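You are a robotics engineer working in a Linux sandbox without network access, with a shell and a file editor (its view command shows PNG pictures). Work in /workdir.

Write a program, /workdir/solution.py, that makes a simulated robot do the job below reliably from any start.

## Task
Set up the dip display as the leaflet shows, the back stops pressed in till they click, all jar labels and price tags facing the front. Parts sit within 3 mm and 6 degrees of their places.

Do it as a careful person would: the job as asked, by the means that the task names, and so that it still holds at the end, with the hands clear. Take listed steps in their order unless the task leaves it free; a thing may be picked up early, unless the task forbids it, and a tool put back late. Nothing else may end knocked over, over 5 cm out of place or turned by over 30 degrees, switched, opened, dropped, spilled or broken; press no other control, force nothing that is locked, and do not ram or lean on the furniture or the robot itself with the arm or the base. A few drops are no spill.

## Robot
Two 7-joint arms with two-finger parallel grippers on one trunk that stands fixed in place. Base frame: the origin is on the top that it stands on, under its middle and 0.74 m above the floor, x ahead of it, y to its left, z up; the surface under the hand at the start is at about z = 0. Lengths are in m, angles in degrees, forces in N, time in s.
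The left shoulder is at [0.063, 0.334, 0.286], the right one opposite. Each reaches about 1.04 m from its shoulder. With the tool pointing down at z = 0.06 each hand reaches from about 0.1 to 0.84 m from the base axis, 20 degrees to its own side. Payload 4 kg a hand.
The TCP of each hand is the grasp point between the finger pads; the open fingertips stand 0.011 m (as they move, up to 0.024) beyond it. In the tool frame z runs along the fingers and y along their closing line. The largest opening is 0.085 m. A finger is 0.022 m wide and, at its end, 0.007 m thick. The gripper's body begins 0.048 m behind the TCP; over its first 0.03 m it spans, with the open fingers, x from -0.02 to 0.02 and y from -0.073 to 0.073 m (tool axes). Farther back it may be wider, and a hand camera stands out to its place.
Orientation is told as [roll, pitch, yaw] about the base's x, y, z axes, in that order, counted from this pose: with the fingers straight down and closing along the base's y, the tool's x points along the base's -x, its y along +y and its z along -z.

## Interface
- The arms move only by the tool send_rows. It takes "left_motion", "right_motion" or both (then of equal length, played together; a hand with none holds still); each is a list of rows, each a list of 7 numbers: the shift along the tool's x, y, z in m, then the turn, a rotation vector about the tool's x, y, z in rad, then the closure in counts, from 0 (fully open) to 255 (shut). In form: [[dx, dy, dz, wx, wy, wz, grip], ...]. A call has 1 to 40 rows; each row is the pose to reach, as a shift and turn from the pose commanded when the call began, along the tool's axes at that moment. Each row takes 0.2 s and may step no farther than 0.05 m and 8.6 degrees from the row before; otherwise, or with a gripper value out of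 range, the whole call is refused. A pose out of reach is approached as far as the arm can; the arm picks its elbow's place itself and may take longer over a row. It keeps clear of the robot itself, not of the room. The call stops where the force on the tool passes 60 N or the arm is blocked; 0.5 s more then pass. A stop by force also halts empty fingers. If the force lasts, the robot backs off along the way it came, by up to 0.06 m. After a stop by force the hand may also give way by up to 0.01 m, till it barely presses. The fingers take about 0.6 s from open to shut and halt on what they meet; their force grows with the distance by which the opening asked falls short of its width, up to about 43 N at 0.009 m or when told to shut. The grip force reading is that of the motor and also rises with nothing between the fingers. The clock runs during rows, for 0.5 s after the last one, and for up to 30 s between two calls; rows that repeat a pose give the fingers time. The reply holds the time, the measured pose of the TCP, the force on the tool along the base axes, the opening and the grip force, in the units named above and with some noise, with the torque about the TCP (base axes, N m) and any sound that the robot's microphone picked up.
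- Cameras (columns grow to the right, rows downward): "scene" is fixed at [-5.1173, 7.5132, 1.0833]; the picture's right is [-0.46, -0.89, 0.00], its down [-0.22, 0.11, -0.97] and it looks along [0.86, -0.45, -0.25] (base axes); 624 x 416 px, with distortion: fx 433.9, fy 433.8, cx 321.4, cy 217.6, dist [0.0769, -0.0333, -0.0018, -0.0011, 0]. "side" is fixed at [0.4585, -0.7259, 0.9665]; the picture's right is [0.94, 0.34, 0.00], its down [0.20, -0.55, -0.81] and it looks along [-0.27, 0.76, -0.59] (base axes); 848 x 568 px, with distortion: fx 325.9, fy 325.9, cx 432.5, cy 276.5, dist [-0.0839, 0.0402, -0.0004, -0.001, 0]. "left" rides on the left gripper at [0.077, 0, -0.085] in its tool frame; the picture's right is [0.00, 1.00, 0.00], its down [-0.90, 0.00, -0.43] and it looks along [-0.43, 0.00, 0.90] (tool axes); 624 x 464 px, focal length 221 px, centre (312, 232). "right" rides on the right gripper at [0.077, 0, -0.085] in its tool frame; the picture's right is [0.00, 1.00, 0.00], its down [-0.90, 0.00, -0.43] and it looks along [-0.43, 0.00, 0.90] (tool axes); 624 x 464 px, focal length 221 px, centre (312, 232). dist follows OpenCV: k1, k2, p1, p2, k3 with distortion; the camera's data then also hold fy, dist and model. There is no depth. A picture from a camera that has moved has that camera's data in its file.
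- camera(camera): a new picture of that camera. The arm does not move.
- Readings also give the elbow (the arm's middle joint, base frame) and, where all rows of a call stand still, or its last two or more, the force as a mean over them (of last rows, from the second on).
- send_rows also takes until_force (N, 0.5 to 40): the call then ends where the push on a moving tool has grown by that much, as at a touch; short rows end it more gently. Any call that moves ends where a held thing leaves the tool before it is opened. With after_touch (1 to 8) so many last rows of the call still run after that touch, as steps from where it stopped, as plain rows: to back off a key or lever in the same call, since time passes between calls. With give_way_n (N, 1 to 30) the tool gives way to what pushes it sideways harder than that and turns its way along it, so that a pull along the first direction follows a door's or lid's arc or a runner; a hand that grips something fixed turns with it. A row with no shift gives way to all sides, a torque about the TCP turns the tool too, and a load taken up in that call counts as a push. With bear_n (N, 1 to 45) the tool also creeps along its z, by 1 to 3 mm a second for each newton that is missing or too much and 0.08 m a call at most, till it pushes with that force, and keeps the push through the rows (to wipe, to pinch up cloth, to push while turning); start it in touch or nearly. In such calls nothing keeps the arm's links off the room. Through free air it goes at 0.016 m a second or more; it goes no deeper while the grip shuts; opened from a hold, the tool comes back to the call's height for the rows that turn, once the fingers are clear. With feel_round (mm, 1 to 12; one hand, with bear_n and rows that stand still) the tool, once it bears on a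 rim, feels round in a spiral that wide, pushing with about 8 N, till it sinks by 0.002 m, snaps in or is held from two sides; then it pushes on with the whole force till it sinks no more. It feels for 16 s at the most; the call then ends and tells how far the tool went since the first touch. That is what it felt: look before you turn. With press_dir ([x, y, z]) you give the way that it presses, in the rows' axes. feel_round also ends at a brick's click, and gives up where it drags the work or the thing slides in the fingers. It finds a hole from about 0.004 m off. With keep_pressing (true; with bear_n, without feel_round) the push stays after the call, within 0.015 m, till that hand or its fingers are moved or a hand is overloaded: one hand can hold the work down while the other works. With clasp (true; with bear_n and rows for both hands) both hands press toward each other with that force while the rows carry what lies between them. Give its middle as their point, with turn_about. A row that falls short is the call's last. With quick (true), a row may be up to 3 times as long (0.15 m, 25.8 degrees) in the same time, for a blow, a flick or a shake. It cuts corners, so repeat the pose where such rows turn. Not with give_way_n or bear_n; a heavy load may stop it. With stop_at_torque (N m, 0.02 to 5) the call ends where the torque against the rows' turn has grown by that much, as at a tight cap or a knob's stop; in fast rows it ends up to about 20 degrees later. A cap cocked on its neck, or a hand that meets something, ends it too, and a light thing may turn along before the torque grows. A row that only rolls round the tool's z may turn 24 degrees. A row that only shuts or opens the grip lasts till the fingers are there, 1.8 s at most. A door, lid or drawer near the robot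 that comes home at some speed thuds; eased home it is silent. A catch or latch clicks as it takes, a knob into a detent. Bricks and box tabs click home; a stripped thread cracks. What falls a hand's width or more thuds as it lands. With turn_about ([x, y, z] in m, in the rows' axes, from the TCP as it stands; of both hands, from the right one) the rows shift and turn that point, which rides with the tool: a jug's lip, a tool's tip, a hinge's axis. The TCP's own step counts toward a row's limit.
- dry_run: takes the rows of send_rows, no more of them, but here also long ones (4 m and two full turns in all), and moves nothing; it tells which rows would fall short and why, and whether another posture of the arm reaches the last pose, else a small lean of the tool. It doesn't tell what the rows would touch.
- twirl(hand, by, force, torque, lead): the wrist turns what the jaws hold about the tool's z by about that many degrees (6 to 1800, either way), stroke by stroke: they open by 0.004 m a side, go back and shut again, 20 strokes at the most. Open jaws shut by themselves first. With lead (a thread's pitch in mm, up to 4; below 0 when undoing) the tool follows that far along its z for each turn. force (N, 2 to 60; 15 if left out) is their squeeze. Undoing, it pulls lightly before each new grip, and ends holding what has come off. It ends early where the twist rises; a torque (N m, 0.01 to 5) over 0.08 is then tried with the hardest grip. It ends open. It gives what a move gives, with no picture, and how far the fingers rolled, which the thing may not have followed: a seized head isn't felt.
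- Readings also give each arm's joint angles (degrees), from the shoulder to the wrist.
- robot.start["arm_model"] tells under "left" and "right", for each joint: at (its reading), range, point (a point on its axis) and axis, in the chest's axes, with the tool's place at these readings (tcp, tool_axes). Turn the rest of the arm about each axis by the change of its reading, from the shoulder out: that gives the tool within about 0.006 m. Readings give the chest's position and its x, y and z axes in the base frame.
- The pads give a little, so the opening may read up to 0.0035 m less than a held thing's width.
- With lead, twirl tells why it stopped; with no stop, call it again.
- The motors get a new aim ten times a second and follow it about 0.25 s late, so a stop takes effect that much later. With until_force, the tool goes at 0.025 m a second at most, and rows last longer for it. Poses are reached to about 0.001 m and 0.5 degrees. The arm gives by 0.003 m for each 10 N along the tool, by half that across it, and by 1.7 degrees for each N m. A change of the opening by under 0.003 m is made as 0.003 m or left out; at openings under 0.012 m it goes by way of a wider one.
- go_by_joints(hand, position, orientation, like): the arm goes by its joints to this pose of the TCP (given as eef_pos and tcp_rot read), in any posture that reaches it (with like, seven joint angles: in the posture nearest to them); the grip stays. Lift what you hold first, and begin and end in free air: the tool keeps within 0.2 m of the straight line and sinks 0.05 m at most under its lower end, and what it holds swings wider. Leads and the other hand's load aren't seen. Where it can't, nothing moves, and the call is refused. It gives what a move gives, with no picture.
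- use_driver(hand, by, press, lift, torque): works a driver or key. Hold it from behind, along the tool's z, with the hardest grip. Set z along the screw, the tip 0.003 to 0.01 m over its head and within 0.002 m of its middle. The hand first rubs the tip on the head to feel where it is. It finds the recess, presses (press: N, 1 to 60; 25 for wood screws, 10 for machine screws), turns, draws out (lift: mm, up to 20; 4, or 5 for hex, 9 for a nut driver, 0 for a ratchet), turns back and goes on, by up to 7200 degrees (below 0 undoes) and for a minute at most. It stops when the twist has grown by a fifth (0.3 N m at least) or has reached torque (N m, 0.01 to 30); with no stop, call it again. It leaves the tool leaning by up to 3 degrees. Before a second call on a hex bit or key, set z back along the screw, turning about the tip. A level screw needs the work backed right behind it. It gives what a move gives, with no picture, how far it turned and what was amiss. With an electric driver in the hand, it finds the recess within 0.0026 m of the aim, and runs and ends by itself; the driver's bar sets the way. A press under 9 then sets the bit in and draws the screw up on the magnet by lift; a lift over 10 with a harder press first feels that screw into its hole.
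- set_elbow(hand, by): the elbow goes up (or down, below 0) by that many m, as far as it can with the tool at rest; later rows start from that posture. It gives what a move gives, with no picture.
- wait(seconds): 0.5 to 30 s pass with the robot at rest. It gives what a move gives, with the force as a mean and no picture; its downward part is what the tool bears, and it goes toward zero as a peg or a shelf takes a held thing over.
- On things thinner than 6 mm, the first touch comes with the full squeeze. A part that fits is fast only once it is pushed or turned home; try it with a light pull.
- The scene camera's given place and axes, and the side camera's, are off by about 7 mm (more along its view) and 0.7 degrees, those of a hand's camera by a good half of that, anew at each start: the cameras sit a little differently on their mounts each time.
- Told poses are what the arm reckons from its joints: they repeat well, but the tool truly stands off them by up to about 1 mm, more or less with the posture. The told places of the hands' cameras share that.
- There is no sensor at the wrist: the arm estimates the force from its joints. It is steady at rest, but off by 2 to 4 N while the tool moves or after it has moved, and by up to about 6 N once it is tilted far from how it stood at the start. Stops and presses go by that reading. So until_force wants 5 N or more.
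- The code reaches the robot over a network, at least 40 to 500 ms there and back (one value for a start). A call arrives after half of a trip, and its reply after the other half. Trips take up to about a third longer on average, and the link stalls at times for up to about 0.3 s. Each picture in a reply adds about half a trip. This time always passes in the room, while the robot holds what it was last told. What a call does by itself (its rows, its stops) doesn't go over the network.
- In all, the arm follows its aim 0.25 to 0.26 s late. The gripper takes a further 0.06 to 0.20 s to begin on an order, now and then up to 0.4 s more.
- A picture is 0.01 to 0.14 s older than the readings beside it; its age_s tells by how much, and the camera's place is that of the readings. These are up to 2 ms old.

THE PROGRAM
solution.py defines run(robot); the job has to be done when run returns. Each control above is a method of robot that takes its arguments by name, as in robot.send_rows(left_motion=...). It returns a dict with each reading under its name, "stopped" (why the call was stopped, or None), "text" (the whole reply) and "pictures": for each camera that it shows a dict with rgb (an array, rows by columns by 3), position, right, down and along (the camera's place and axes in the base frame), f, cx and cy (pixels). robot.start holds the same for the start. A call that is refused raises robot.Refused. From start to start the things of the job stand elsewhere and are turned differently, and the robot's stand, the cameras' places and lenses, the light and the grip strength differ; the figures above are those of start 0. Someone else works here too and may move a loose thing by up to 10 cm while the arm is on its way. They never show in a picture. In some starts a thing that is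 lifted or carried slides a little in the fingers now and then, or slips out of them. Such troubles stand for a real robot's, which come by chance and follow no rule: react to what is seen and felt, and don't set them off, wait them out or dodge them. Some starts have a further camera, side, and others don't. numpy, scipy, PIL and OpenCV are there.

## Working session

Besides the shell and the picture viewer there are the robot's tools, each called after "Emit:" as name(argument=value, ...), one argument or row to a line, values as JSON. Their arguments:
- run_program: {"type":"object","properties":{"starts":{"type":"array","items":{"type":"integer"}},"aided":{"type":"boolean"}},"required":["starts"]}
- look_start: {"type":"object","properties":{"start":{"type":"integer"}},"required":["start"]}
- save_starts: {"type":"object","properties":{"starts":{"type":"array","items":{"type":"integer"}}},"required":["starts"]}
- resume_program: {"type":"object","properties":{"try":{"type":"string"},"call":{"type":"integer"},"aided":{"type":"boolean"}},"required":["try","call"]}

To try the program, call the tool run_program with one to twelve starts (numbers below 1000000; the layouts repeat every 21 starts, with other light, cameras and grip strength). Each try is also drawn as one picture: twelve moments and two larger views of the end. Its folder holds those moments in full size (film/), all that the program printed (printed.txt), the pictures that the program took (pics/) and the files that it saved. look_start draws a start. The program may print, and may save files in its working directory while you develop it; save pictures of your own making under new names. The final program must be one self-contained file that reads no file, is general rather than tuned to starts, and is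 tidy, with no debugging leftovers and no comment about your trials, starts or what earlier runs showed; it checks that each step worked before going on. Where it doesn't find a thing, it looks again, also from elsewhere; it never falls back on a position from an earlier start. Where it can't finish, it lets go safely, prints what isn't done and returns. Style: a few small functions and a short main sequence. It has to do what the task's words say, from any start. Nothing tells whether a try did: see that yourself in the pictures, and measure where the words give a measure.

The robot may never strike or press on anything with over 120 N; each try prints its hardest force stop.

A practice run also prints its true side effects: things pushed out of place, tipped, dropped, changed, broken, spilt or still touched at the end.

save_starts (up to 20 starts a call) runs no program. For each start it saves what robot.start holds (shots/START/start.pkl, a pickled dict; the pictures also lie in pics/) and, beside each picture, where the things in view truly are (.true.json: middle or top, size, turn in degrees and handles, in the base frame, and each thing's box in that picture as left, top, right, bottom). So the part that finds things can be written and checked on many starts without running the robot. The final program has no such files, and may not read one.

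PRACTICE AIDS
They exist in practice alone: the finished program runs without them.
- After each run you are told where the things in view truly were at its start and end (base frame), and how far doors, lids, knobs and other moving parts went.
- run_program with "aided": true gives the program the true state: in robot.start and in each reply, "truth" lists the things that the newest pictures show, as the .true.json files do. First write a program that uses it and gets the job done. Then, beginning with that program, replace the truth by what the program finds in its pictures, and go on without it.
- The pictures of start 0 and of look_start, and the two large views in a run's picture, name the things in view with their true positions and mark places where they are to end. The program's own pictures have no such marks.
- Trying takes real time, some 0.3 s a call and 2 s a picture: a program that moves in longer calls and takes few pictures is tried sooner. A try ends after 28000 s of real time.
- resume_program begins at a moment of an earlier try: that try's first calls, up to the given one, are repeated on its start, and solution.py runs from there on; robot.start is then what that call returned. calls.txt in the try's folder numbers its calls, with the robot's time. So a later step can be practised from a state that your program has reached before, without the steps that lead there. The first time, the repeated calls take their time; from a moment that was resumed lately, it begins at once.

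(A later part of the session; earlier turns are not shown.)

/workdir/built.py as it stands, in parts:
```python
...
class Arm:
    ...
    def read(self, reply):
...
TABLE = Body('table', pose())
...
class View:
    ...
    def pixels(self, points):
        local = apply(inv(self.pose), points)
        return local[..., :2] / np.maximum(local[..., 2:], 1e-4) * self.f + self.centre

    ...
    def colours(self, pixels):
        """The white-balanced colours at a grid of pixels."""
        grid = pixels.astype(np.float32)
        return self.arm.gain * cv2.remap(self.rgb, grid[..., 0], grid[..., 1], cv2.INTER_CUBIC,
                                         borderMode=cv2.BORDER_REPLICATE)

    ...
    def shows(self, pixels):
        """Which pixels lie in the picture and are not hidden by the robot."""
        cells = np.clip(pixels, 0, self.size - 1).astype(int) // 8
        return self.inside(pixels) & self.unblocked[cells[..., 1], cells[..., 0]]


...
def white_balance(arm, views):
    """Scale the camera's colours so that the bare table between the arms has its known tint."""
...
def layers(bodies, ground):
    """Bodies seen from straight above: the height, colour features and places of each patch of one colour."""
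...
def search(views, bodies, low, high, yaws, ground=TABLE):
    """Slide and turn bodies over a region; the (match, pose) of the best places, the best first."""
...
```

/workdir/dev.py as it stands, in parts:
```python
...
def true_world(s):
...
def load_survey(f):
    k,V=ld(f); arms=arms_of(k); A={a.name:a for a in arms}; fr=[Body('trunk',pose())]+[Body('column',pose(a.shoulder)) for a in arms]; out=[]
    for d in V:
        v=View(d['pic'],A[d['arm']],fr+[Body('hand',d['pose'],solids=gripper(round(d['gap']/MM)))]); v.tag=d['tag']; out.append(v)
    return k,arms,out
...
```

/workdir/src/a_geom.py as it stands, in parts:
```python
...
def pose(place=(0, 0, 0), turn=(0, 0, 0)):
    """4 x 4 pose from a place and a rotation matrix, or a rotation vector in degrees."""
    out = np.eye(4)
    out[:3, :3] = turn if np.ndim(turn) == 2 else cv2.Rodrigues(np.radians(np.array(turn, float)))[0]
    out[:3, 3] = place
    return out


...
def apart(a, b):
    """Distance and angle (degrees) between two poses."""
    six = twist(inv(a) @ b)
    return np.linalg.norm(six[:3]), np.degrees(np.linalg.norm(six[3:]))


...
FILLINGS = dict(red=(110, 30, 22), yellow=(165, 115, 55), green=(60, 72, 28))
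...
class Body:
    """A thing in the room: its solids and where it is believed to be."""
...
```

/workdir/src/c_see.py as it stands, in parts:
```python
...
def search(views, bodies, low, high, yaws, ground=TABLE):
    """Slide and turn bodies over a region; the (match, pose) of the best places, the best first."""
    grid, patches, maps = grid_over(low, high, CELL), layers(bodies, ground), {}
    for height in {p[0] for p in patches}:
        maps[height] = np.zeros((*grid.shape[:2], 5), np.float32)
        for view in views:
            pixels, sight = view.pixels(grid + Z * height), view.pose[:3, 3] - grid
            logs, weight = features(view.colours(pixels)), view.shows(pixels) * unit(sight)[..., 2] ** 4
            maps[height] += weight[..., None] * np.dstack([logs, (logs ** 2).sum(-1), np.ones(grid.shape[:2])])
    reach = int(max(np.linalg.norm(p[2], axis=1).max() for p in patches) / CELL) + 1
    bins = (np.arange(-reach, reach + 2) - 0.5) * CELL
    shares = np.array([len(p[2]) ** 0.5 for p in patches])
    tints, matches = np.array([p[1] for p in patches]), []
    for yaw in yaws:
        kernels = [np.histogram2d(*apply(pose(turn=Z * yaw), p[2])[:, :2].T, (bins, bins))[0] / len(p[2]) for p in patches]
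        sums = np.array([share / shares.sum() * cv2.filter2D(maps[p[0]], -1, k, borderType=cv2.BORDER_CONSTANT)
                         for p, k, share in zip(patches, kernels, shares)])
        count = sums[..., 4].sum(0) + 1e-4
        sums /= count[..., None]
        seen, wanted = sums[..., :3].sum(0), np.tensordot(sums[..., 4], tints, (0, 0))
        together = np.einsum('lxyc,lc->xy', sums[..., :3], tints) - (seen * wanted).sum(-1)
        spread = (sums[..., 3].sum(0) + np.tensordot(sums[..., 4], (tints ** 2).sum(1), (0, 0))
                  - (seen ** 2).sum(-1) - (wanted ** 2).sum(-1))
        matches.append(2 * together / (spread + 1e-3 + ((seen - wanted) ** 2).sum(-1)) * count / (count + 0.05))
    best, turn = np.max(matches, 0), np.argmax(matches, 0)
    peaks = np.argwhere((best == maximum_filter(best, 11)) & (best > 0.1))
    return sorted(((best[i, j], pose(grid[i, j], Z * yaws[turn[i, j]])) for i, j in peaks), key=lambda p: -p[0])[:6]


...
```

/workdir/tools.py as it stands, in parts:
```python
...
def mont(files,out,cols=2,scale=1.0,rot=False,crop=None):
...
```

```bash
cd /workdir && cat src/d_plan.py; cat mk.py; cat dev.py
```

```text
# ---------------------------------------------------------------- grasps

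# Ways to pinch each kind: closing axis, width, points between the pads, their distance from the fingertips, cost.
PINCHES = dict(
    divider=[(Y, 4, [(0, 0, 32)], 10, 0), (Y, 4, [(x, 0, 34) for x in (-30, 30)], 10, 1),
             (Y, 4, [(x, 0, 34) for x in (-55, 55)], 10, 2.5), (Z, 40, [(x, 0, 32) for x in (-28, 0, 28)], 1, 2)],
    fence=[(X, 4, [(0, 0, 26)], 9, 0), (X, 4, [(0, y, 28) for y in (0, -68, 68)], 8, 2.5),
           (Z, 34, [(0, y, 17) for y in (-45, 0, 45)], 1, 2)],
    stop=[(Y, 12, [(1, 0, 36)], 10, 0), (Y, 12, [(4, 0, 32), (2, 0, 42), (7, 0, 34)], 8, 1),
          (Y, 44, [(-14.5, 0, 45), (-14.5, 0, 57)], 0.5, 4), (X, 3, [(-14.5, y, 52) for y in (-20, 20)], 8, 3),
          (X, 3, [(-14.5, y, 57) for y in (-22, 22)], 5, 4)],
    tag=[(X, 9, [(0, 0, 36)], 6, 0), (X, 9, [(0, y, 36) for y in (-12, 12)], 6, 0.7),
         (X, 9, [(0, y, 36) for y in (-22, 22)], 6, 1.5), (Y, 56, [(0, 0, 38), (-3, 0, 40)], 2, 1.5), (Y, 56, [(0, 0, 24)], 0.5, 3),
         (Z, 42, [(0, y, 21) for y in (-14, 0, 14)], 3, 3)],
    flag=[(X, 4, [(0, 0, 130)], 10, 0), (X, 4, [(0, y, 135) for y in (-25, 25)], 10, 2),
          (Y, 12, [(0, 0, z) for z in (50, 75)], 1, 3)],
    jar=[(heading(a), w, [(0, 0, z)], depth, cost) for a in range(0, 180, 15)
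         for w, z, depth, cost in ((46, 67, 6.5, 0), (54, 35, 10, 3))])
BACK = 0.045


class Grasp:
    """A tool pose in a part's frame, with the width between the fingers."""

    def __init__(self, where, width, cost):
        self.pose, self.width, self.cost = where, width, cost
        self.opening = width + (0.006 if width > 0.055 else 0.010 if width > 0.005 else 0.012)

    def hand(self, opened=True):
        return bare_hand(round((self.opening if opened else self.width) / MM))


@functools.cache
def grasps(kind):
    out = []
    for closing, width, points, depth, cost in PINCHES[kind]:
        for point, lean, side in itertools.product(points, range(0, 360, 5 if kind == 'tag' else 10), (-1, 1)):
            along = apply(pose(turn=closing * lean), X if closing[2] else -Z)
            place = np.array(point) * MM + along * (depth * MM - tip(width * MM))
            out.append(Grasp(frame(place, along, side * closing), width * MM, cost))
    return out


def backed(tool, by=BACK):
    return shifted(tool, -by * tool[:3, 2])


def effort(arm, grasp, where):
    """The cost of a grasp on a part at a pose, as far as the arm goes."""
    tool = where @ grasp.pose
    lean = angle(tool[:3, 2], -Z)
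    return np.inf if lean > 70 else (lean / 25) ** 2 + 2 * arm.strain(tool)


def tightness(arm, grasp, part, where, scene):
    """The cost of the narrowest gap while the hand comes to or leaves a part at a pose; inf if it can't."""
    tool = where @ grasp.pose
    hovers = backed(tool), shifted(tool, Z * 0.03), shifted(tool, Z * 0.09)
    if max(map(arm.strain, hovers)) == np.inf or not arm.links_clear(tool, scene):
        return np.inf
    opened = [backed(tool, by) for by in (0, 0.015, 0.03, BACK)] + [shifted(hovers[0], Z * 0.04)]
    itself = Scene([part.at(where)])
    ways = ([(itself, grasp.hand(), p) for p in opened[:2]] + [(scene, grasp.hand(), p) for p in opened]
            + [(scene, grasp.hand(False), p) for p in hovers[1:]])
    least = 0.005
    for others, hand, place in ways:
        gap = others.clearance(hand, place, least)
        least = least if others is itself and gap > MM else gap
        if least < MM:
            return np.inf
    return 2 * (1 - least / 0.005) ** 2


def choices(arms, part, ends, most, banned=()):
    """The best few (cost, arm, grasp) that suit a part at each (pose, scene) of `ends`."""
    cheap = [(g.cost + sum(effort(arm, g, where) for where, _ in ends), arm, g) for arm in arms for g in grasps(part.kind)
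             if (arm, g) not in banned]
    found = []
    for cost, arm, grasp in sorted((c for c in cheap if c[0] < np.inf), key=lambda c: c[0]):
        if len(found) >= most and cost > found[most - 1][0]:
            break
        for where, scene in ends:
            cost = cost + tightness(arm, grasp, part, where, scene) if cost < np.inf else cost
        if cost < np.inf:
            found = sorted(found + [(cost, arm, grasp)], key=lambda c: c[0])
    return found[:most]


def releases(kind, goal):
    """Poses at which to let a part go. A tag may be tipped forward, for room beside the jars, and drop home."""
    if kind != 'tag':
        return [goal]
    mouth = pose(Z * 0.011)
    return [goal @ mouth @ pose(turn=-Y * tipped) @ inv(mouth) @ pose(Z * short)
            for tipped, short in ((0, 0), (0, 0.005), (3, 0.003), (6, 0.005))]


def stands(part, room):
    """Poses at which a part can be left for a new grip: free holes for a stop, the bare table for a jar or a tag."""
    others = [b for b in room.things + room.frame if b is not part and b.kind != 'table']
    if part.kind == 'stop':
        holes = [goal for kind, _, goal in room.goals() if kind == 'stop'] + room.homes['stop']
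        return [h for h in holes if all(apart(h, b.pose)[0] > 0.02 for b in room.things if b.kind == 'stop')]
    scene = Scene(others)
    spots = [np.array([x, y, 0]) for x in np.arange(0.16, 0.46, 0.04) for y in np.arange(-0.28, 0.29, 0.04)]
    room_round = [scene.distance(np.array([spot + Z * z for z in (0.005, 0.06)]), 0.11) for spot in spots]
    best = []
    for k in np.argsort([abs(spot[1]) / 10 - free for spot, free in zip(spots, room_round)]):
        if room_round[k] > 0.05 and all(np.linalg.norm(spots[k] - other) > 0.1 for other in best):
            best.append(spots[k])
    yaws = dict(tag=(0, -60, 60), jar=(0, 120, -120)).get(part.kind, ())
    return [pose(spot, Z * yaw) for spot in best[:3] for yaw in yaws]


def next_move(room, parts, goal):
    """The best (part, arm, grasp, pose to leave it at) toward a goal: there at once, or by way of a stand."""
    def hop(part, start, ends):
        scene = room.scene(part)
        options = [(cost + 0.4 * k, part, arm, grasp, end) for k, end in enumerate(ends)
                   for cost, arm, grasp in choices(room.arms, part, [(start, scene), (end, scene)], 1, room.banned)]
        return min(options, key=lambda o: o[0], default=(np.inf,))

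    best = min((hop(part, part.pose, releases(part.kind, goal)) for part in parts), key=lambda o: o[0])
    for part in parts if best[0] > 9 else ():
        for stand in stands(part, room):
            first = hop(part, part.pose, [stand])
            if first[0] + 3 < best[0]:
                cost = first[0] + hop(part, stand, releases(part.kind, goal))[0] + 3
                best = (cost, *first[1:]) if cost < best[0] else best
    return best


def viewpoints(arm, target, far, scene, leans=(0,)):
    """Tool poses from which the hand's camera sees a point from this far, the easiest first."""
    found = []
    for yaw, lean, toward in itertools.product(range(0, 360, 30), leans, range(0, 360, 90)):
        if lean or not toward:
            turn = pose(turn=heading(toward) * lean) @ pose(turn=Z * yaw) @ pose(turn=DOWN)
            tool = shifted(turn, target - apply(turn, LENS[:3, 3] + far * unit(np.array([-0.26, 0, 1]))))
            cost = arm.strain(tool)
            if cost < 1.2 and scene.clearance(arm.load(), tool) > 0.018 and arm.links_clear(tool, scene):
                found.append((cost + apart(arm.pose, tool)[1] / 180, tool))
    return [tool for _, tool in sorted(found, key=lambda f: f[0])]
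# usage: mk.py tail.py  -> solution.py = sources + tail
import sys,glob
src=''.join(open(f).read() for f in sorted(glob.glob('/workdir/src/[a-y]_*.py')))
open('/workdir/solution.py','w').write(src+''.join('\n\n'+open(f).read() for f in sys.argv[1:]))
import glob, pickle, types, json, sys
from tools import mont, truth, ld
SRC=''.join(open(f).read() for f in sorted(glob.glob('/workdir/src/[a-y]_*.py')))
open('/workdir/built.py','w').write(SRC)
from built import *
TOOL_DOWN=np.diag([-1.,1,-1])
class FakeHand:
    def __init__(s,mount=None): s.mount=np.eye(4) if mount is None else mount
    def set(s,P,gap): s.pose=P; s.gap=gap; return s
    def body(s): return Body('hand',s.pose,solids=gripper(round(s.gap/MM)))
def oldview(f,hand):
    d=ld(f); return View(d['pic'],hand.set(pose(d['p'],d['R']),d['gap']))
def true_world(s):
    T=truth(s); g=lambda n:[t for t in T if n in t['name']]
    W=[Body('table',pose())]
    def P(t): return pose([*t['centre'][:2],t['foot_top_z'][0]],Z*(t['yaw']+90))
    f=g('front fence')[0]; rack=pose([*f['centre'][:2],0],Z*f['yaw'])@pose([0,-0.072,0]); W.append(Body('rack',rack))
    W+=[Body('divider',rack@pose([0,y*MM,0.008])) for y in (-72,-36,0,36)]+[Body('fence',rack@pose([0,0.072,0.006],Z*90))]
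    f=g('flag')[0]; board=pose([*f['centre'][:2],0],Z*f['yaw'])@pose([-0.030,0.115,0]); W.append(Body('board',board))
    W+=[Body('stop',board@pose([0.03,y*MM,0.006])) for y in (85,10,-65)]
    W+=[Body('tag',board@pose([-0.035,y*MM,0.005]),c) for y,c in zip((85,10,-65),('red','yellow','green'))]
    W+=[Body('flag',board@pose([0.03,-0.115,0.005],Z*90))]
    W+=[Body('jar',P(t),t['name'].split()[0]) for t in g('jar')]
    W.append(Body('base',pose([*BASES[s%21],0])))
    return W
BASES={0:(.29,.1),7:(.29,-.1),12:(.29,-.2),15:(.29,-.2)}
BASES.update({s:(.29,.2) for s in (2,3,4,6,8,9,11,17,19)}); BASES.update({s:(.24,.25) for s in (5,13,16)}); BASES.update({s:(.24,-.25) for s in (1,10,14,18)})
def overlay(v,bodies,scale=2,gamma=0.6):
    sc=Scene(bodies+[v.hand_body]); im=np.clip((v.rgb[...,::-1].clip(0,255)/255)**gamma*270,0,255).astype('u1'); im=cv2.resize(im,None,fx=scale,fy=scale,interpolation=cv2.INTER_CUBIC)
    eye=v.pose[:3,3]
    for i,(s,b) in enumerate(zip(sc.solids,sc.owners)):
        if b.kind=='table': continue
        P=apply(b.pose,s.points); front=(sc.planes[i][:,:3]@eye+sc.planes[i][:,3]>0)[s.faces]
        n=sc.planes[i][:,:3][s.faces]; sharp=(n[:,0]*n[:,1]).sum(1)<0.9
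        P=P[front.any(1)&(sharp|~front.all(1))]
        if not len(P): continue
        d,_,_=sc.cast(eye,unit(P-eye),np.full(len(P),i)); P=P[d>np.linalg.norm(P-eye,axis=1)-0.001]
        for u in v.pixels(P):
            if v.inside(u,0): cv2.circle(im,tuple((((u+0.5)*scale-0.5)*16).round().astype(int)),14,(255,0,255) if b.kind!='hand' else (0,255,0),-1,cv2.LINE_AA,4)
    return im
LANES=dict(red=68,yellow=0,green=-68)
def goals(W):
    g=lambda k,c=None:[b for b in W if b.kind==k and (c is None or b.colour==c)]
    B=g('base')[0].pose; at=lambda x,y,z:B@pose(np.array([x,y,z])*MM)
    out=[(b,at(0,y,8)) for b,y in zip(g('divider'),(-102,-34,34,102))]
    out+=[(b,at(47,y,10)) for b,y in zip(g('stop'),(68,0,-68))]+[(g('fence')[0],at(-87,0,6))]
    for k,x in enumerate((1.5,-55.5)): out+=[(g('jar',c)[k],at(x,y,20)) for c,y in LANES.items()]
    out+=[(g('tag',c)[0],at(-114,y,4)) for c,y in LANES.items()]+[(g('flag')[0],at(80,0,5))]
    return out
def arms_of(s):
    R=types.SimpleNamespace(start=ld(f'/workdir/shots/{s}/start.pkl')); return [Arm(R,n) for n in ('left','right')]
def fixed(W,arms):
    B=[b for b in W if b.kind=='base'][0]
    return [Body('backdrop',B.pose),Body('trunk',pose())]+[Body('column',pose(a.shoulder)) for a in arms]
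class FakeRoom:
    def __init__(s,k):
        s.things=true_world(k); s.arms=arms_of(k); f=fixed(s.things,s.arms); s.things.append(f[0]); s.frame=f[1:]; s.banned=set()
        s.homes={'stop':[b.pose for b in s.things if b.kind=='stop']}; s.G=[(b.kind,b.colour,g) for b,g in goals(s.things)]
    def goals(s): return s.G
    def scene(s,part=None): return Scene([b for b in s.things+s.frame if b is not part])
def rack_parts(): return [Body('rack',pose())]+[Body('divider',pose([0,y*MM,0.008])) for y in (-72,-36,0,36)]+[Body('fence',pose([0,0.072,0.006],Z*90))]
def board_parts(): return [Body('board',pose())]+[Body('stop',pose([0.03,y*MM,0.006])) for y in (85,10,-65)]+[Body('tag',pose([-0.035,y*MM,0.005]),c) for y,c in zip((85,10,-65),('red','yellow','green'))]+[Body('flag',pose([0.03,-0.115,0.005],Z*90))]
def load_survey(f):
    k,V=ld(f); arms=arms_of(k); A={a.name:a for a in arms}; fr=[Body('trunk',pose())]+[Body('column',pose(a.shoulder)) for a in arms]; out=[]
    for d in V:
        v=View(d['pic'],A[d['arm']],fr+[Body('hand',d['pose'],solids=gripper(round(d['gap']/MM)))]); v.tag=d['tag']; out.append(v)
    return k,arms,out
def err(a,b):
    t=twist(inv(a)@b); return np.r_[t[:3]*1000,np.degrees(t[3:])].round(1)
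def show(v,bodies,others,scale=2,reach=2):
    im=np.clip((v.rgb[...,::-1].clip(0,255)/255)**0.8*265,0,255).astype('u1'); im=cv2.resize(im,None,fx=scale,fy=scale,interpolation=cv2.INTER_CUBIC)
    e=Edges(v,bodies,others,reach); U=v.pixels(e.points); m=np.abs(((U-e.found)*e.across).sum(1))
    for u,s,d in zip(U,e.strong,m): cv2.circle(im,tuple((((u+0.5)*scale-0.5)*16).round().astype(int)),int(7*scale),(0,255,0) if s and d<1 else (255,0,255) if s else (0,0,255),-1,cv2.LINE_AA,4)
    return im
```

```bash
cd /workdir && cat tail_survey.py; cat t8.py; cat t3.py; cat tools.py; ls runs runs/009_start21 | head -50
```

```text
def run(robot):
    import sys,pickle,time
    sys.path.insert(0,'/workdir'); import tools, os
    sys.stdout=open('log.txt','w',buffering=1)
    WW=tools.ld('/workdir/worlds.pkl'); T=robot.start['truth']
    k=int(np.argmin([sum(min(np.linalg.norm(p[:2,3]-t['centre'][:2]) for _,p,_ in w) for t in T) for w in WW]))
    W=[Body(kind,p,c) for kind,p,c in tools.ld(f'/workdir/worlds.pkl')[k]]
    print('layout',k); t0=time.time()
    arms=[Arm(robot,n) for n in ('left','right')]; out=[]
    g=lambda kind:[b for b in W if b.kind==kind]
    frame_=[Body('trunk',pose())]+[Body('column',pose(a.shoulder)) for a in arms]
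    def go(a,T,things):
        o=arms[1-arms.index(a)]; t=time.time()
        a.travel(T,things,Scene(frame_+o.bodies())); print(a.name,a.chart(a.pose).round(2),a.joints,np.round(apart(a.pose,T),4),'%.1fs'%(time.time()-t))
    def pic(a,tag):
        t=time.time(); r=robot.camera(camera=a.name); out.append(dict(tag=tag,arm=a.name,pic=r['pictures'][a.name],pose=a.pose,gap=a.gap)); print(tag,'%.1fs'%(time.time()-t))
    blind=Scene([Body('backdrop',pose(X*0.24)),Body('x',pose(),solids=[box(900,900,(0,220),None,900)])])
    for a in arms: go(a,a.rest,blind)
    for a in arms:
        for b in (-35,15,65):
            go(a,a.unchart([b*np.sign(a.shoulder[1]),0.33,0.38,0,0,0]),blind); pic(a,'survey')
    things=Scene(W+[Body('backdrop',g('base')[0].pose)]); every=Scene(W+frame_+[Body('backdrop',g('base')[0].pose)])
    for a in arms:
        V=viewpoints(a,g('base')[0].pose[:3,3]+Z*0.02,0.2,every,(0,25)); ch=[V[0]]
        while len(ch)<5: ch.append(max(V,key=lambda v:min(apart(v,c)[1] for c in ch)))
        for T in sorted(ch,key=lambda T:a.chart(T)[5]): go(a,T,things); pic(a,'cal')
        if a.name=='left': tg=[('rack',g('rack')[0].pose[:3,3]+Z*0.03,0.25)]
        else: tg=[('board',g('board')[0].pose[:3,3]+Z*0.03,0.3),('jars',np.mean([b.pose[:3,3] for b in g('jar')],0)+Z*0.05,0.27)]
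        for tag,p,far in tg:
            V=viewpoints(a,p,far,every,(0,25))
            if not V: print('no view',tag); continue
            for T in (V[0],max(V,key=lambda v:apart(v,V[0])[0])): go(a,T,things); pic(a,tag)
        go(a,a.rest,things)
    pickle.dump((k,out),open('views.pkl','wb')); print('total',time.time()-t0)
from dev import *
import time
for f in sys.argv[1:]:
    k,arms,V=load_survey(f); W=true_world(k); g=lambda kind:[b for b in W if b.kind==kind]
    S=[v for v in V if v.tag=='survey']
    for a in arms: white_balance(a,[v for v in S if v.arm is a]); print(a.gain)
    lo,hi=(0,-0.8),(0.56,0.8)
    for name,parts in (('base',[Body('base',pose())]),('rack',rack_parts()),('board',board_parts())):
        t=time.time(); P=search(S,parts,lo,hi,range(-48,49,6)); print(name,'%.1fs'%(time.time()-t),[round(float(p[0]),2) for p in P],err(g(name)[0].pose,P[0][1]))
    for c in FILLINGS:
        t=time.time(); P=search(S,[Body('jar',pose(),c)],lo,hi,[0]); print(c,'%.1fs'%(time.time()-t),[(round(float(p[0]),2),round(min(apart(p[1],b.pose)[0] for b in g('jar') if b.colour==c)*1000)) for p in P])
    base=g('base')[0]; truth_=base.pose.copy()
    for a in arms:
        base.pose=truth_@pose([0.004,-0.003,0],Z*2); t=time.time(); C=[v for v in V if v.tag=='cal' and v.arm is a]
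        m=calibrate(a,C,base,[b for b in W if b is not base]); print(a.name,m,err(pose(),a.mount),err(truth_,base.pose),'%.1fs'%(time.time()-t))
        for v in C: m=register(v,[base],[b for b in W if b is not base]); print('   ',round(m[0],2),m[1],err(pose(),v.nudge),((v.pose@inv(v.told@a.mount)@base.pose)[:3,3]-base.pose[:3,3]).round(5)*1000)
    O=[]
    for name,kinds in (('rack',('rack','divider','fence')),('board',('board','stop','tag','flag'))):
        B=[b for b in W if b.kind in kinds]; p0=B[0].pose.copy(); vs=[v for v in V if v.tag==name]; o=[b for b in W if b not in B]
        print(name,fit(vs,B,o,spreads((5,5,0),(0,0,3))),err(p0,B[0].pose))
        for b in B[1:]:
            p0=b.pose.copy(); print('  ',b,np.round(fit(vs,[b],[x for x in W if x is not b],spreads(2,2),(3,2),b.pose),2),err(p0,b.pose))
        O.append(show(vs[1],B,o,1.5))
    vs=[v for v in V if v.tag=='jars']
    for b in g('jar'):
        p0=b.pose.copy(); print('  ',b,np.round(fit(vs,[b],[x for x in W if x is not b],spreads((5,5,2),0)),2),(b.pose-p0)[:3,3].round(4)*1000)
    O+=[show(vs[0],g('jar'),[b for b in W if b.kind!='jar'],1.5),show(C[1],[base],[b for b in W if b is not base],1.5)]
    mont(O,'m1.png',2,rot=True)
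from dev import *
import time
for s in map(int,sys.argv[1:]):
    R=FakeRoom(s); t=time.time(); line=[]
    G=R.goals(); steps=[G[:4],G[4:7],G[7:8],G[8:11],G[11:14],G[14:17],G[17:]]
    for st in steps:
      for kind,colour,goal in sorted(st,key=lambda g:min(np.linalg.norm((g[2][:3,3]-a.shoulder)[:2]) for a in R.arms)):
        for hop in range(3):
            cand=[b for b in R.things if b.kind==kind and b.colour==colour and not b.seated]
            m=next_move(R,cand,goal)
            if m[0]==np.inf: line.append(kind+':NONE'); b=cand[0]; break
            cost,b,a,g,end=m; b.pose=end; d,k=apart(end,goal)
            if cost>3 or d>.02: line.append('%s:%s%.1f(w%d l%.0f%s)'%(b.kind[:3],a.name[0],cost,g.width*1000,angle((end@g.pose)[:3,2],-Z),' >%.2f,%.2f'%tuple(end[:2,3]) if d>.02 else ' k%.0f'%k if d>0 else ''))
            if d<.02: break
        b.pose=goal; b.seated=True
    print(s,'%.0fs'%(time.time()-t),' '.join(line),flush=True)
import json, glob, pickle, numpy as np, cv2
def truth(s):
    out=[]
    for f in glob.glob(f'/workdir/shots/{s}/pics/*.true.json'):
        for t in json.load(open(f))['things']:
            if not any(t['name']==u['name'] and t['centre']==u['centre'] for u in out): out.append(t)
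    return sorted(out,key=lambda t:(t['name'],t['centre'][1]))
def mont(files,out,cols=2,scale=1.0,rot=False,crop=None):
    ims=[]
    for f in files:
        a=cv2.imread(f) if isinstance(f,str) else f
        if crop: a=a[crop[1]:crop[3],crop[0]:crop[2]]
        if rot: a=a[::-1,::-1]
        a=cv2.resize(a,None,fx=scale,fy=scale,interpolation=cv2.INTER_CUBIC if scale>1 else cv2.INTER_AREA)
        ims.append(a)
    h=max(a.shape[0] for a in ims); w=max(a.shape[1] for a in ims)
    ims=[np.pad(a,((0,h-a.shape[0]),(0,w-a.shape[1]),(0,0))) for a in ims]
    while len(ims)%cols: ims.append(np.zeros_like(ims[0]))
    cv2.imwrite(out,np.vstack([np.hstack(ims[i:i+cols]) for i in range(0,len(ims),cols)]))
def ray(p,uv): 
    return p['along']+p['right']*(uv[0]-p['cx'])/p['f']+p['down']*(uv[1]-p['cy'])/p['f']
def back(p,uv,z):
    d=ray(p,uv); return p['position']+d*(z-p['position'][2])/d[2]
def tri(obs):
    A=np.zeros((3,3)); b=np.zeros(3)
    for p,uv in obs:
        d=ray(p,uv); d/=np.linalg.norm(d); M=np.eye(3)-np.outer(d,d); A+=M; b+=M@p['position']
    return np.linalg.solve(A,b)
def ld(f): return pickle.load(open(f,'rb'))
np.set_printoptions(precision=4,suppress=True,linewidth=200)
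def proj(p,P):
    q=np.asarray(P)-p['position']; z=q@p['along']
    return np.stack([q@p['right']/z*p['f']+p['cx'],q@p['down']/z*p['f']+p['cy']],-1)
def rectify(p,c,half,res,z,yaw=0):
    X,Y=np.meshgrid(np.arange(half[0],-half[0],-res),np.arange(half[1],-half[1],-res),indexing='ij')
    cs,sn=np.cos(np.radians(yaw)),np.sin(np.radians(yaw))
    uv=proj(p,np.stack([c[0]+cs*X-sn*Y,c[1]+sn*X+cs*Y,0*X+z],-1)).astype('f4')
    return cv2.remap(p['rgb'],uv[...,0],uv[...,1],cv2.INTER_CUBIC)[...,::-1].copy()
def grid(im,half,res,step=0.01):
    for k in np.arange(-round(half[0]/step),round(half[0]/step)+1):
        v=int(round((half[0]-k*step)/res)); cv2.line(im,(0,v),(8 if k%5 else 20,v),(0,255,255),1)
    for k in np.arange(-round(half[1]/step),round(half[1]/step)+1):
        u=int(round((half[1]-k*step)/res)); cv2.line(im,(u,0),(u,8 if k%5 else 20),(0,255,255),1)
    return im
runs:
002_start1
003_start0
004_start0
005_start0
006_start0
007_start18
008_start21
008_start39
009_start21
009_start39

runs/009_start21:
calls.txt
film
film.png
log.txt
pics
printed.txt
solution.py
views.pkl
```

View /workdir/start0/pics/000_side.png

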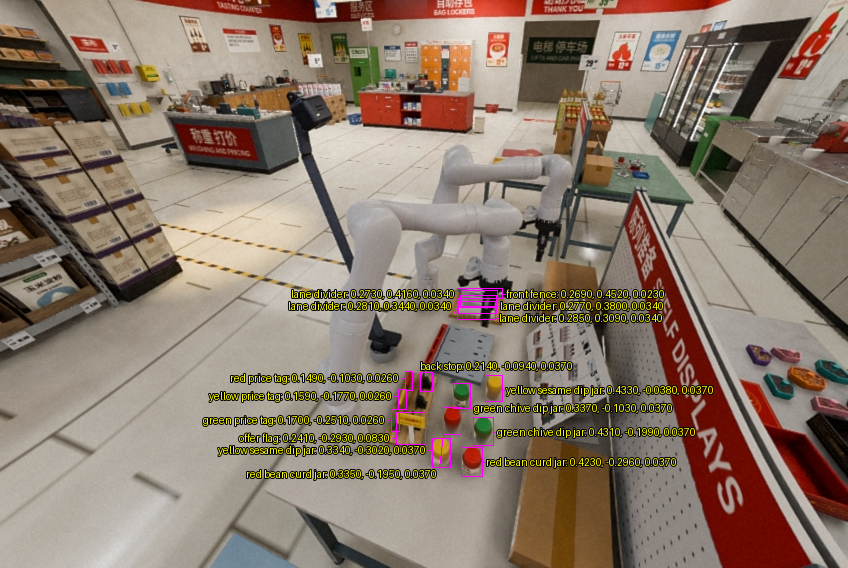

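```bash
cd /workdir && cat > t9.py <<'E'
from dev import *
k,arms,V=load_survey('runs/009_start21/views.pkl')
mont([v.rgb[...,::-1].clip(0,255).astype('u1') for v in V if v.tag=='survey'],'m1.png',3,rot=True)
mont([v.rgb[...,::-1].clip(0,255).astype('u1') for v in V if v.tag in('jars','board')],'m2.png',2,1.5,rot=True)
E
OMP_NUM_THREADS=1 python t9.py
```

```text
(no output)
```

View /workdir/m1.png

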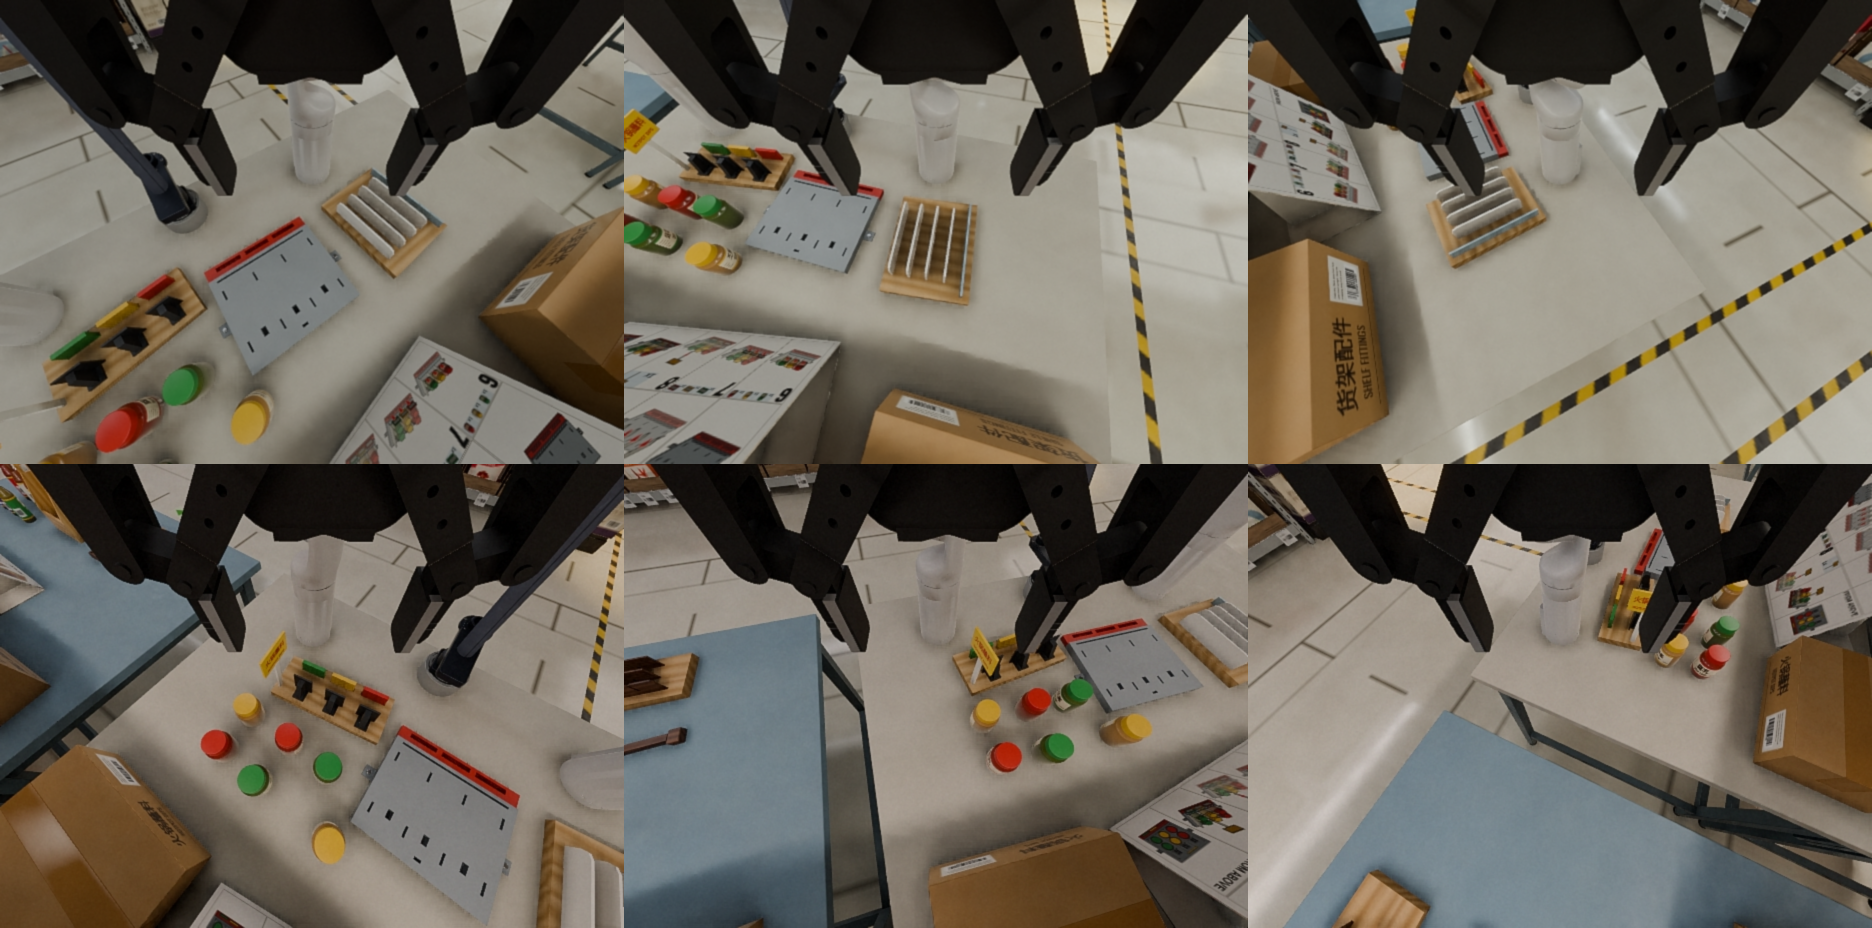

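View /workdir/m2.png

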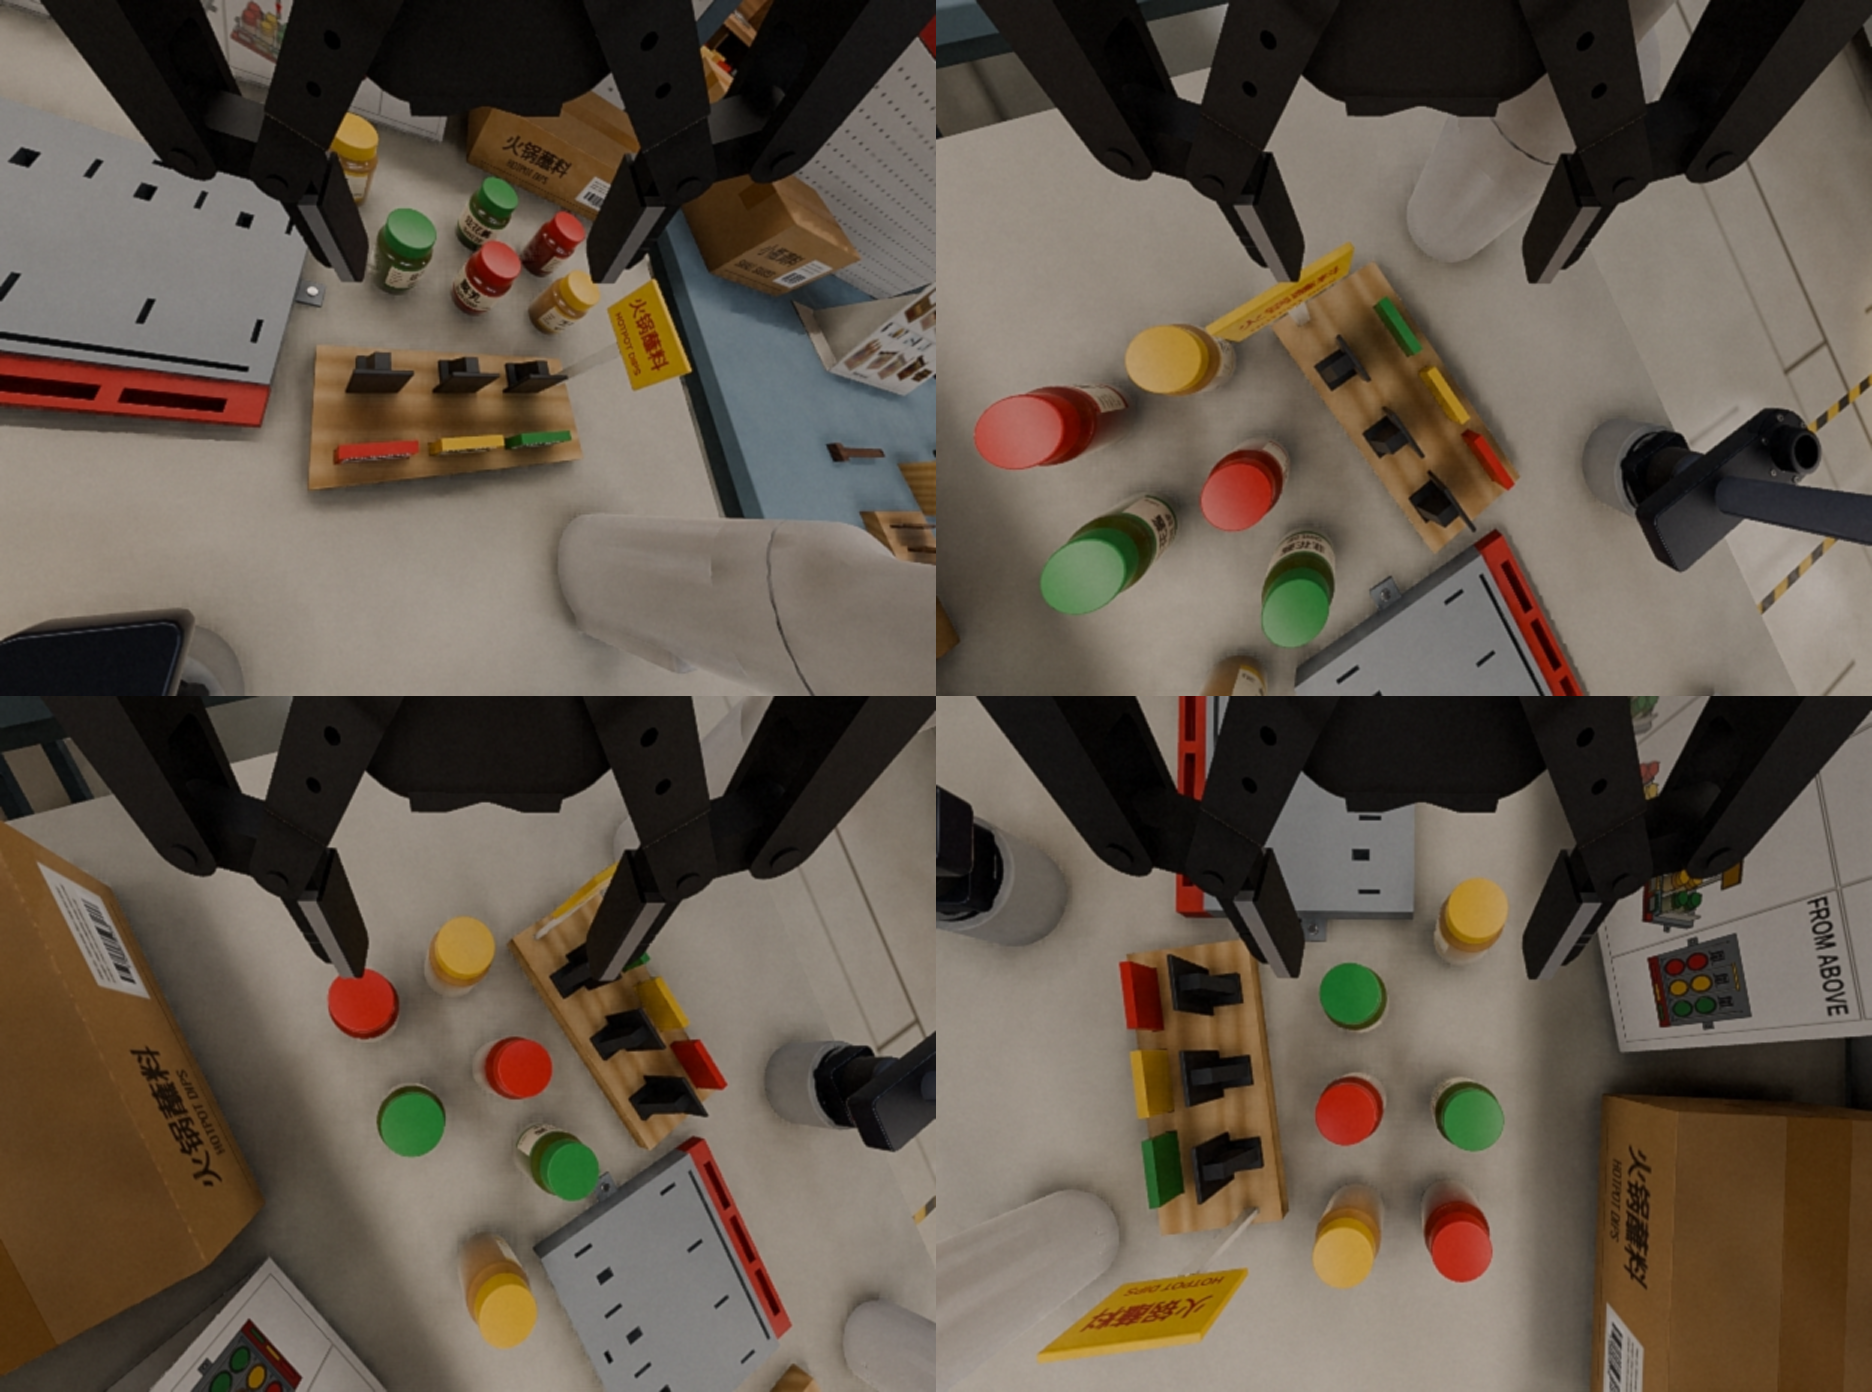

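```bash
cd /workdir && cat > t9.py <<'E'
from dev import *
for f in ('runs/009_start21/views.pkl','runs/009_start39/views.pkl'):
    k,arms,V=load_survey(f); W=true_world(k); g=lambda kind:[b for b in W if b.kind==kind]
    S=[v for v in V if v.tag=='survey']
    for a in arms: white_balance(a,[v for v in S if v.arm is a]); print(a.gain)
    print(g('base')[0].pose[:3,3])
    for c in FILLINGS:
        print([(round(p[0],3),p[1].round(2),len(p[2])) for p in layers([Body('jar',pose(),c)],TABLE)])
        P=search(S,[Body('jar',pose(),c)],(0,-0.8),(0.56,0.8),[0]); print(c,[(round(float(p[0]),2),p[1][:2,3],round(min(apart(p[1],b.pose)[0] for b in g('jar') if b.colour==c)*1000)) for p in P])
        for b in g('jar'):
            if b.colour==c: print([v.colours(v.pixels(b.pose[None,None,:3,3]+Z*0.074))[0,0].round() for v in S if v.shows(v.pixels(b.pose[:3,3]+Z*0.074))])
E
OMP_NUM_THREADS=1 python t9.py
```

```text
[1.2201 1.2126 1.2431]
[1.4711 1.4234 1.3471]
[0.29 0.1  0.  ]
[(np.float64(-0.0), array([2.42, 2.38, 2.32]), 3352), (np.float64(0.05), array([2.5 , 1.58, 1.42]), 252), (np.float64(0.055), array([2.5 , 1.58, 1.42]), 376), (np.float64(0.075), array([2.85, 1.79, 1.65]), 1645)]
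red [(0.56, array([0.092, 0.304]), 555), (0.52, array([0.072, 0.34 ]), 596), (0.48, array([ 0.032, -0.024]), 348), (0.47, array([ 0.076, -0.34 ]), 297), (0.46, array([ 0.044, -0.368]), 339), (0.45, array([ 0.416, -0.296]), 7)]
[array([261.,  64.,  37.]), array([264.,  56.,  16.]), array([270., 138., 116.])]
[array([197.,  49.,  33.]), array([223.,  95.,  89.]), array([254.,  52.,  23.]), array([248.,  42.,   4.])]
[(np.float64(-0.0), array([2.42, 2.38, 2.32]), 3352), (np.float64(0.05), array([2.51, 2.2 , 1.63]), 252), (np.float64(0.055), array([2.51, 2.2 , 1.63]), 376), (np.float64(0.075), array([2.69, 2.48, 1.7 ]), 1645)]
yellow [(0.56, array([0.092, 0.304]), 483), (0.52, array([0.076, 0.34 ]), 520), (0.48, array([ 0.032, -0.024]), 401), (0.47, array([ 0.428, -0.04 ]), 5), (0.47, array([ 0.076, -0.34 ]), 261), (0.46, array([ 0.044, -0.368]), 297)]
[array([272., 206.,  82.]), array([267., 199.,  61.]), array([276., 208.,  89.])]
[array([212., 169.,  61.]), array([236., 188.,  71.]), array([277., 206.,  77.]), array([266., 199.,  69.])]
[(np.float64(-0.0), array([2.42, 2.38, 2.32]), 3352), (np.float64(0.05), array([1.99, 2.12, 1.5 ]), 252), (np.float64(0.055), array([1.99, 2.12, 1.5 ]), 376), (np.float64(0.075), array([1.9 , 2.51, 2.02]), 1645)]
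green [(0.56, array([0.092, 0.304]), 475), (0.52, array([0.072, 0.34 ]), 516), (0.48, array([ 0.032, -0.024]), 315), (0.47, array([ 0.076, -0.34 ]), 353), (0.46, array([ 0.044, -0.368]), 395), (0.45, array([ 0.424, -0.2  ]), 7)]
[array([ 88., 180.,  82.]), array([ 62., 166.,  64.]), array([165., 200., 137.])]
[array([ 63., 144.,  72.]), array([ 91., 164.,  99.]), array([ 60., 166.,  66.]), array([ 58., 162.,  61.])]
[1.0013 0.9679 0.9432]
[0.9991 0.9822 0.9607]
[ 0.24 -0.25  0.  ]
[(np.float64(-0.0), array([2.42, 2.38, 2.32]), 3352), (np.float64(0.05), array([2.5 , 1.58, 1.42]), 252), (np.float64(0.055), array([2.5 , 1.58, 1.42]), 376), (np.float64(0.075), array([2.85, 1.79, 1.65]), 1645)]
red [(0.61, array([0.092, 0.308]), 875), (0.5, array([ 0.056, -0.372]), 287), (0.47, array([ 0.284, -0.54 ]), 5), (0.46, array([ 0.416, -0.656]), 6), (0.43, array([ 0.124, -0.348]), 254), (0.41, array([0.04 , 0.352]), 930)]
[array([220.,  77.,  60.]), array([207.,  61.,  43.]), array([203.,  65.,  51.]), array([207., 112., 102.])]
[array([223., 119., 115.]), array([203., 110., 106.]), array([197.,  48.,  28.])]
[(np.float64(-0.0), array([2.42, 2.38, 2.32]), 3352), (np.float64(0.05), array([2.51, 2.2 , 1.63]), 252), (np.float64(0.055), array([2.51, 2.2 , 1.63]), 376), (np.float64(0.075), array([2.69, 2.48, 1.7 ]), 1645)]
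yellow [(0.61, array([0.092, 0.308]), 800), (0.5, array([ 0.056, -0.372]), 323), (0.41, array([0.04 , 0.352]), 860), (0.41, array([ 0.292, -0.652]), 6), (0.41, array([ 0.368, -0.436]), 7), (0.37, array([ 0.036, -0.32 ]), 357)]
[array([230., 196., 134.]), array([209., 181., 128.]), array([209., 168.,  76.])]
[array([228., 184.,  89.]), array([212., 172.,  82.]), array([209., 170.,  88.])]
[(np.float64(-0.0), array([2.42, 2.38, 2.32]), 3352), (np.float64(0.05), array([1.99, 2.12, 1.5 ]), 252), (np.float64(0.055), array([1.99, 2.12, 1.5 ]), 376), (np.float64(0.075), array([1.9 , 2.51, 2.02]), 1645)]
green [(0.61, array([0.092, 0.308]), 786), (0.5, array([ 0.056, -0.372]), 248), (0.43, array([ 0.288, -0.448]), 5), (0.42, array([ 0.4  , -0.556]), 5), (0.41, array([0.04 , 0.352]), 843), (0.38, array([0.552, 0.768]), 1249)]
[array([ 90., 156.,  85.]), array([ 70., 156.,  79.]), array([ 73., 146.,  80.]), array([105., 154., 103.])]
[array([115., 172., 121.]), array([ 88., 151.,  95.]), array([ 55., 137.,  65.])]
```

```bash
cd /workdir && python - <<'E'
s=open('src/c_see.py').read()
s=s.replace("count = sums[..., 4].sum(0) + 1e-4\n","count = sums[..., 4].sum(0).clip(0.01)\n")
s=s.replace("""matches.append(2 * together / (spread + 1e-3 + ((seen - wanted) ** 2).sum(-1)) * count / (count + 0.05))""",
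"""trust = (count - 0.01) / (count + 0.04)
        matches.append(2 * together / (spread.clip(1e-3) + ((seen - wanted) ** 2).sum(-1)) * trust)""")
open('src/c_see.py','w').write(s)
E
OMP_NUM_THREADS=1 python t9.py | grep -E '^(red|yellow|green)'
```

```text
red [(0.45, array([ 0.416, -0.296]), 7), (0.43, array([ 0.328, -0.196]), 7), (0.32, array([ 0.56 , -0.752]), 476), (0.32, array([0.216, 0.068]), 289), (0.3, array([ 0.56 , -0.288]), 137), (0.3, array([0.216, 0.136]), 352)]
yellow [(0.47, array([ 0.428, -0.04 ]), 5), (0.43, array([ 0.56, -0.34]), 229), (0.39, array([ 0.328, -0.3  ]), 6), (0.35, array([ 0.56, -0.24]), 234), (0.29, array([ 0.56 , -0.748]), 500), (0.29, array([0.556, 0.66 ]), 709)]
green [(0.45, array([ 0.424, -0.2  ]), 7), (0.39, array([ 0.332, -0.104]), 5), (0.23, array([ 0.056, -0.004]), 298), (0.22, array([0.56 , 0.192]), 370), (0.22, array([0.5  , 0.792]), 910), (0.21, array([ 0.56 , -0.728]), 545)]
red [(0.47, array([ 0.284, -0.54 ]), 5), (0.45, array([ 0.416, -0.656]), 6), (0.43, array([ 0.124, -0.348]), 254), (0.37, array([ 0.168, -0.176]), 387), (0.26, array([ 0.536, -0.54 ]), 168), (0.24, array([ 0.1  , -0.476]), 197)]
yellow [(0.41, array([ 0.292, -0.652]), 6), (0.4, array([ 0.368, -0.436]), 7), (0.33, array([ 0.12 , -0.372]), 261), (0.31, array([ 0.416, -0.656]), 123), (0.3, array([0.512, 0.328]), 783), (0.3, array([ 0.284, -0.54 ]), 118)]
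green [(0.43, array([ 0.288, -0.448]), 5), (0.42, array([ 0.4  , -0.556]), 5), (0.33, array([0.552, 0.768]), 1249), (0.24, array([ 0.112, -0.372]), 196), (0.22, array([ 0.124, -0.544]), 189), (0.21, array([ 0.528, -0.432]), 179)]
```

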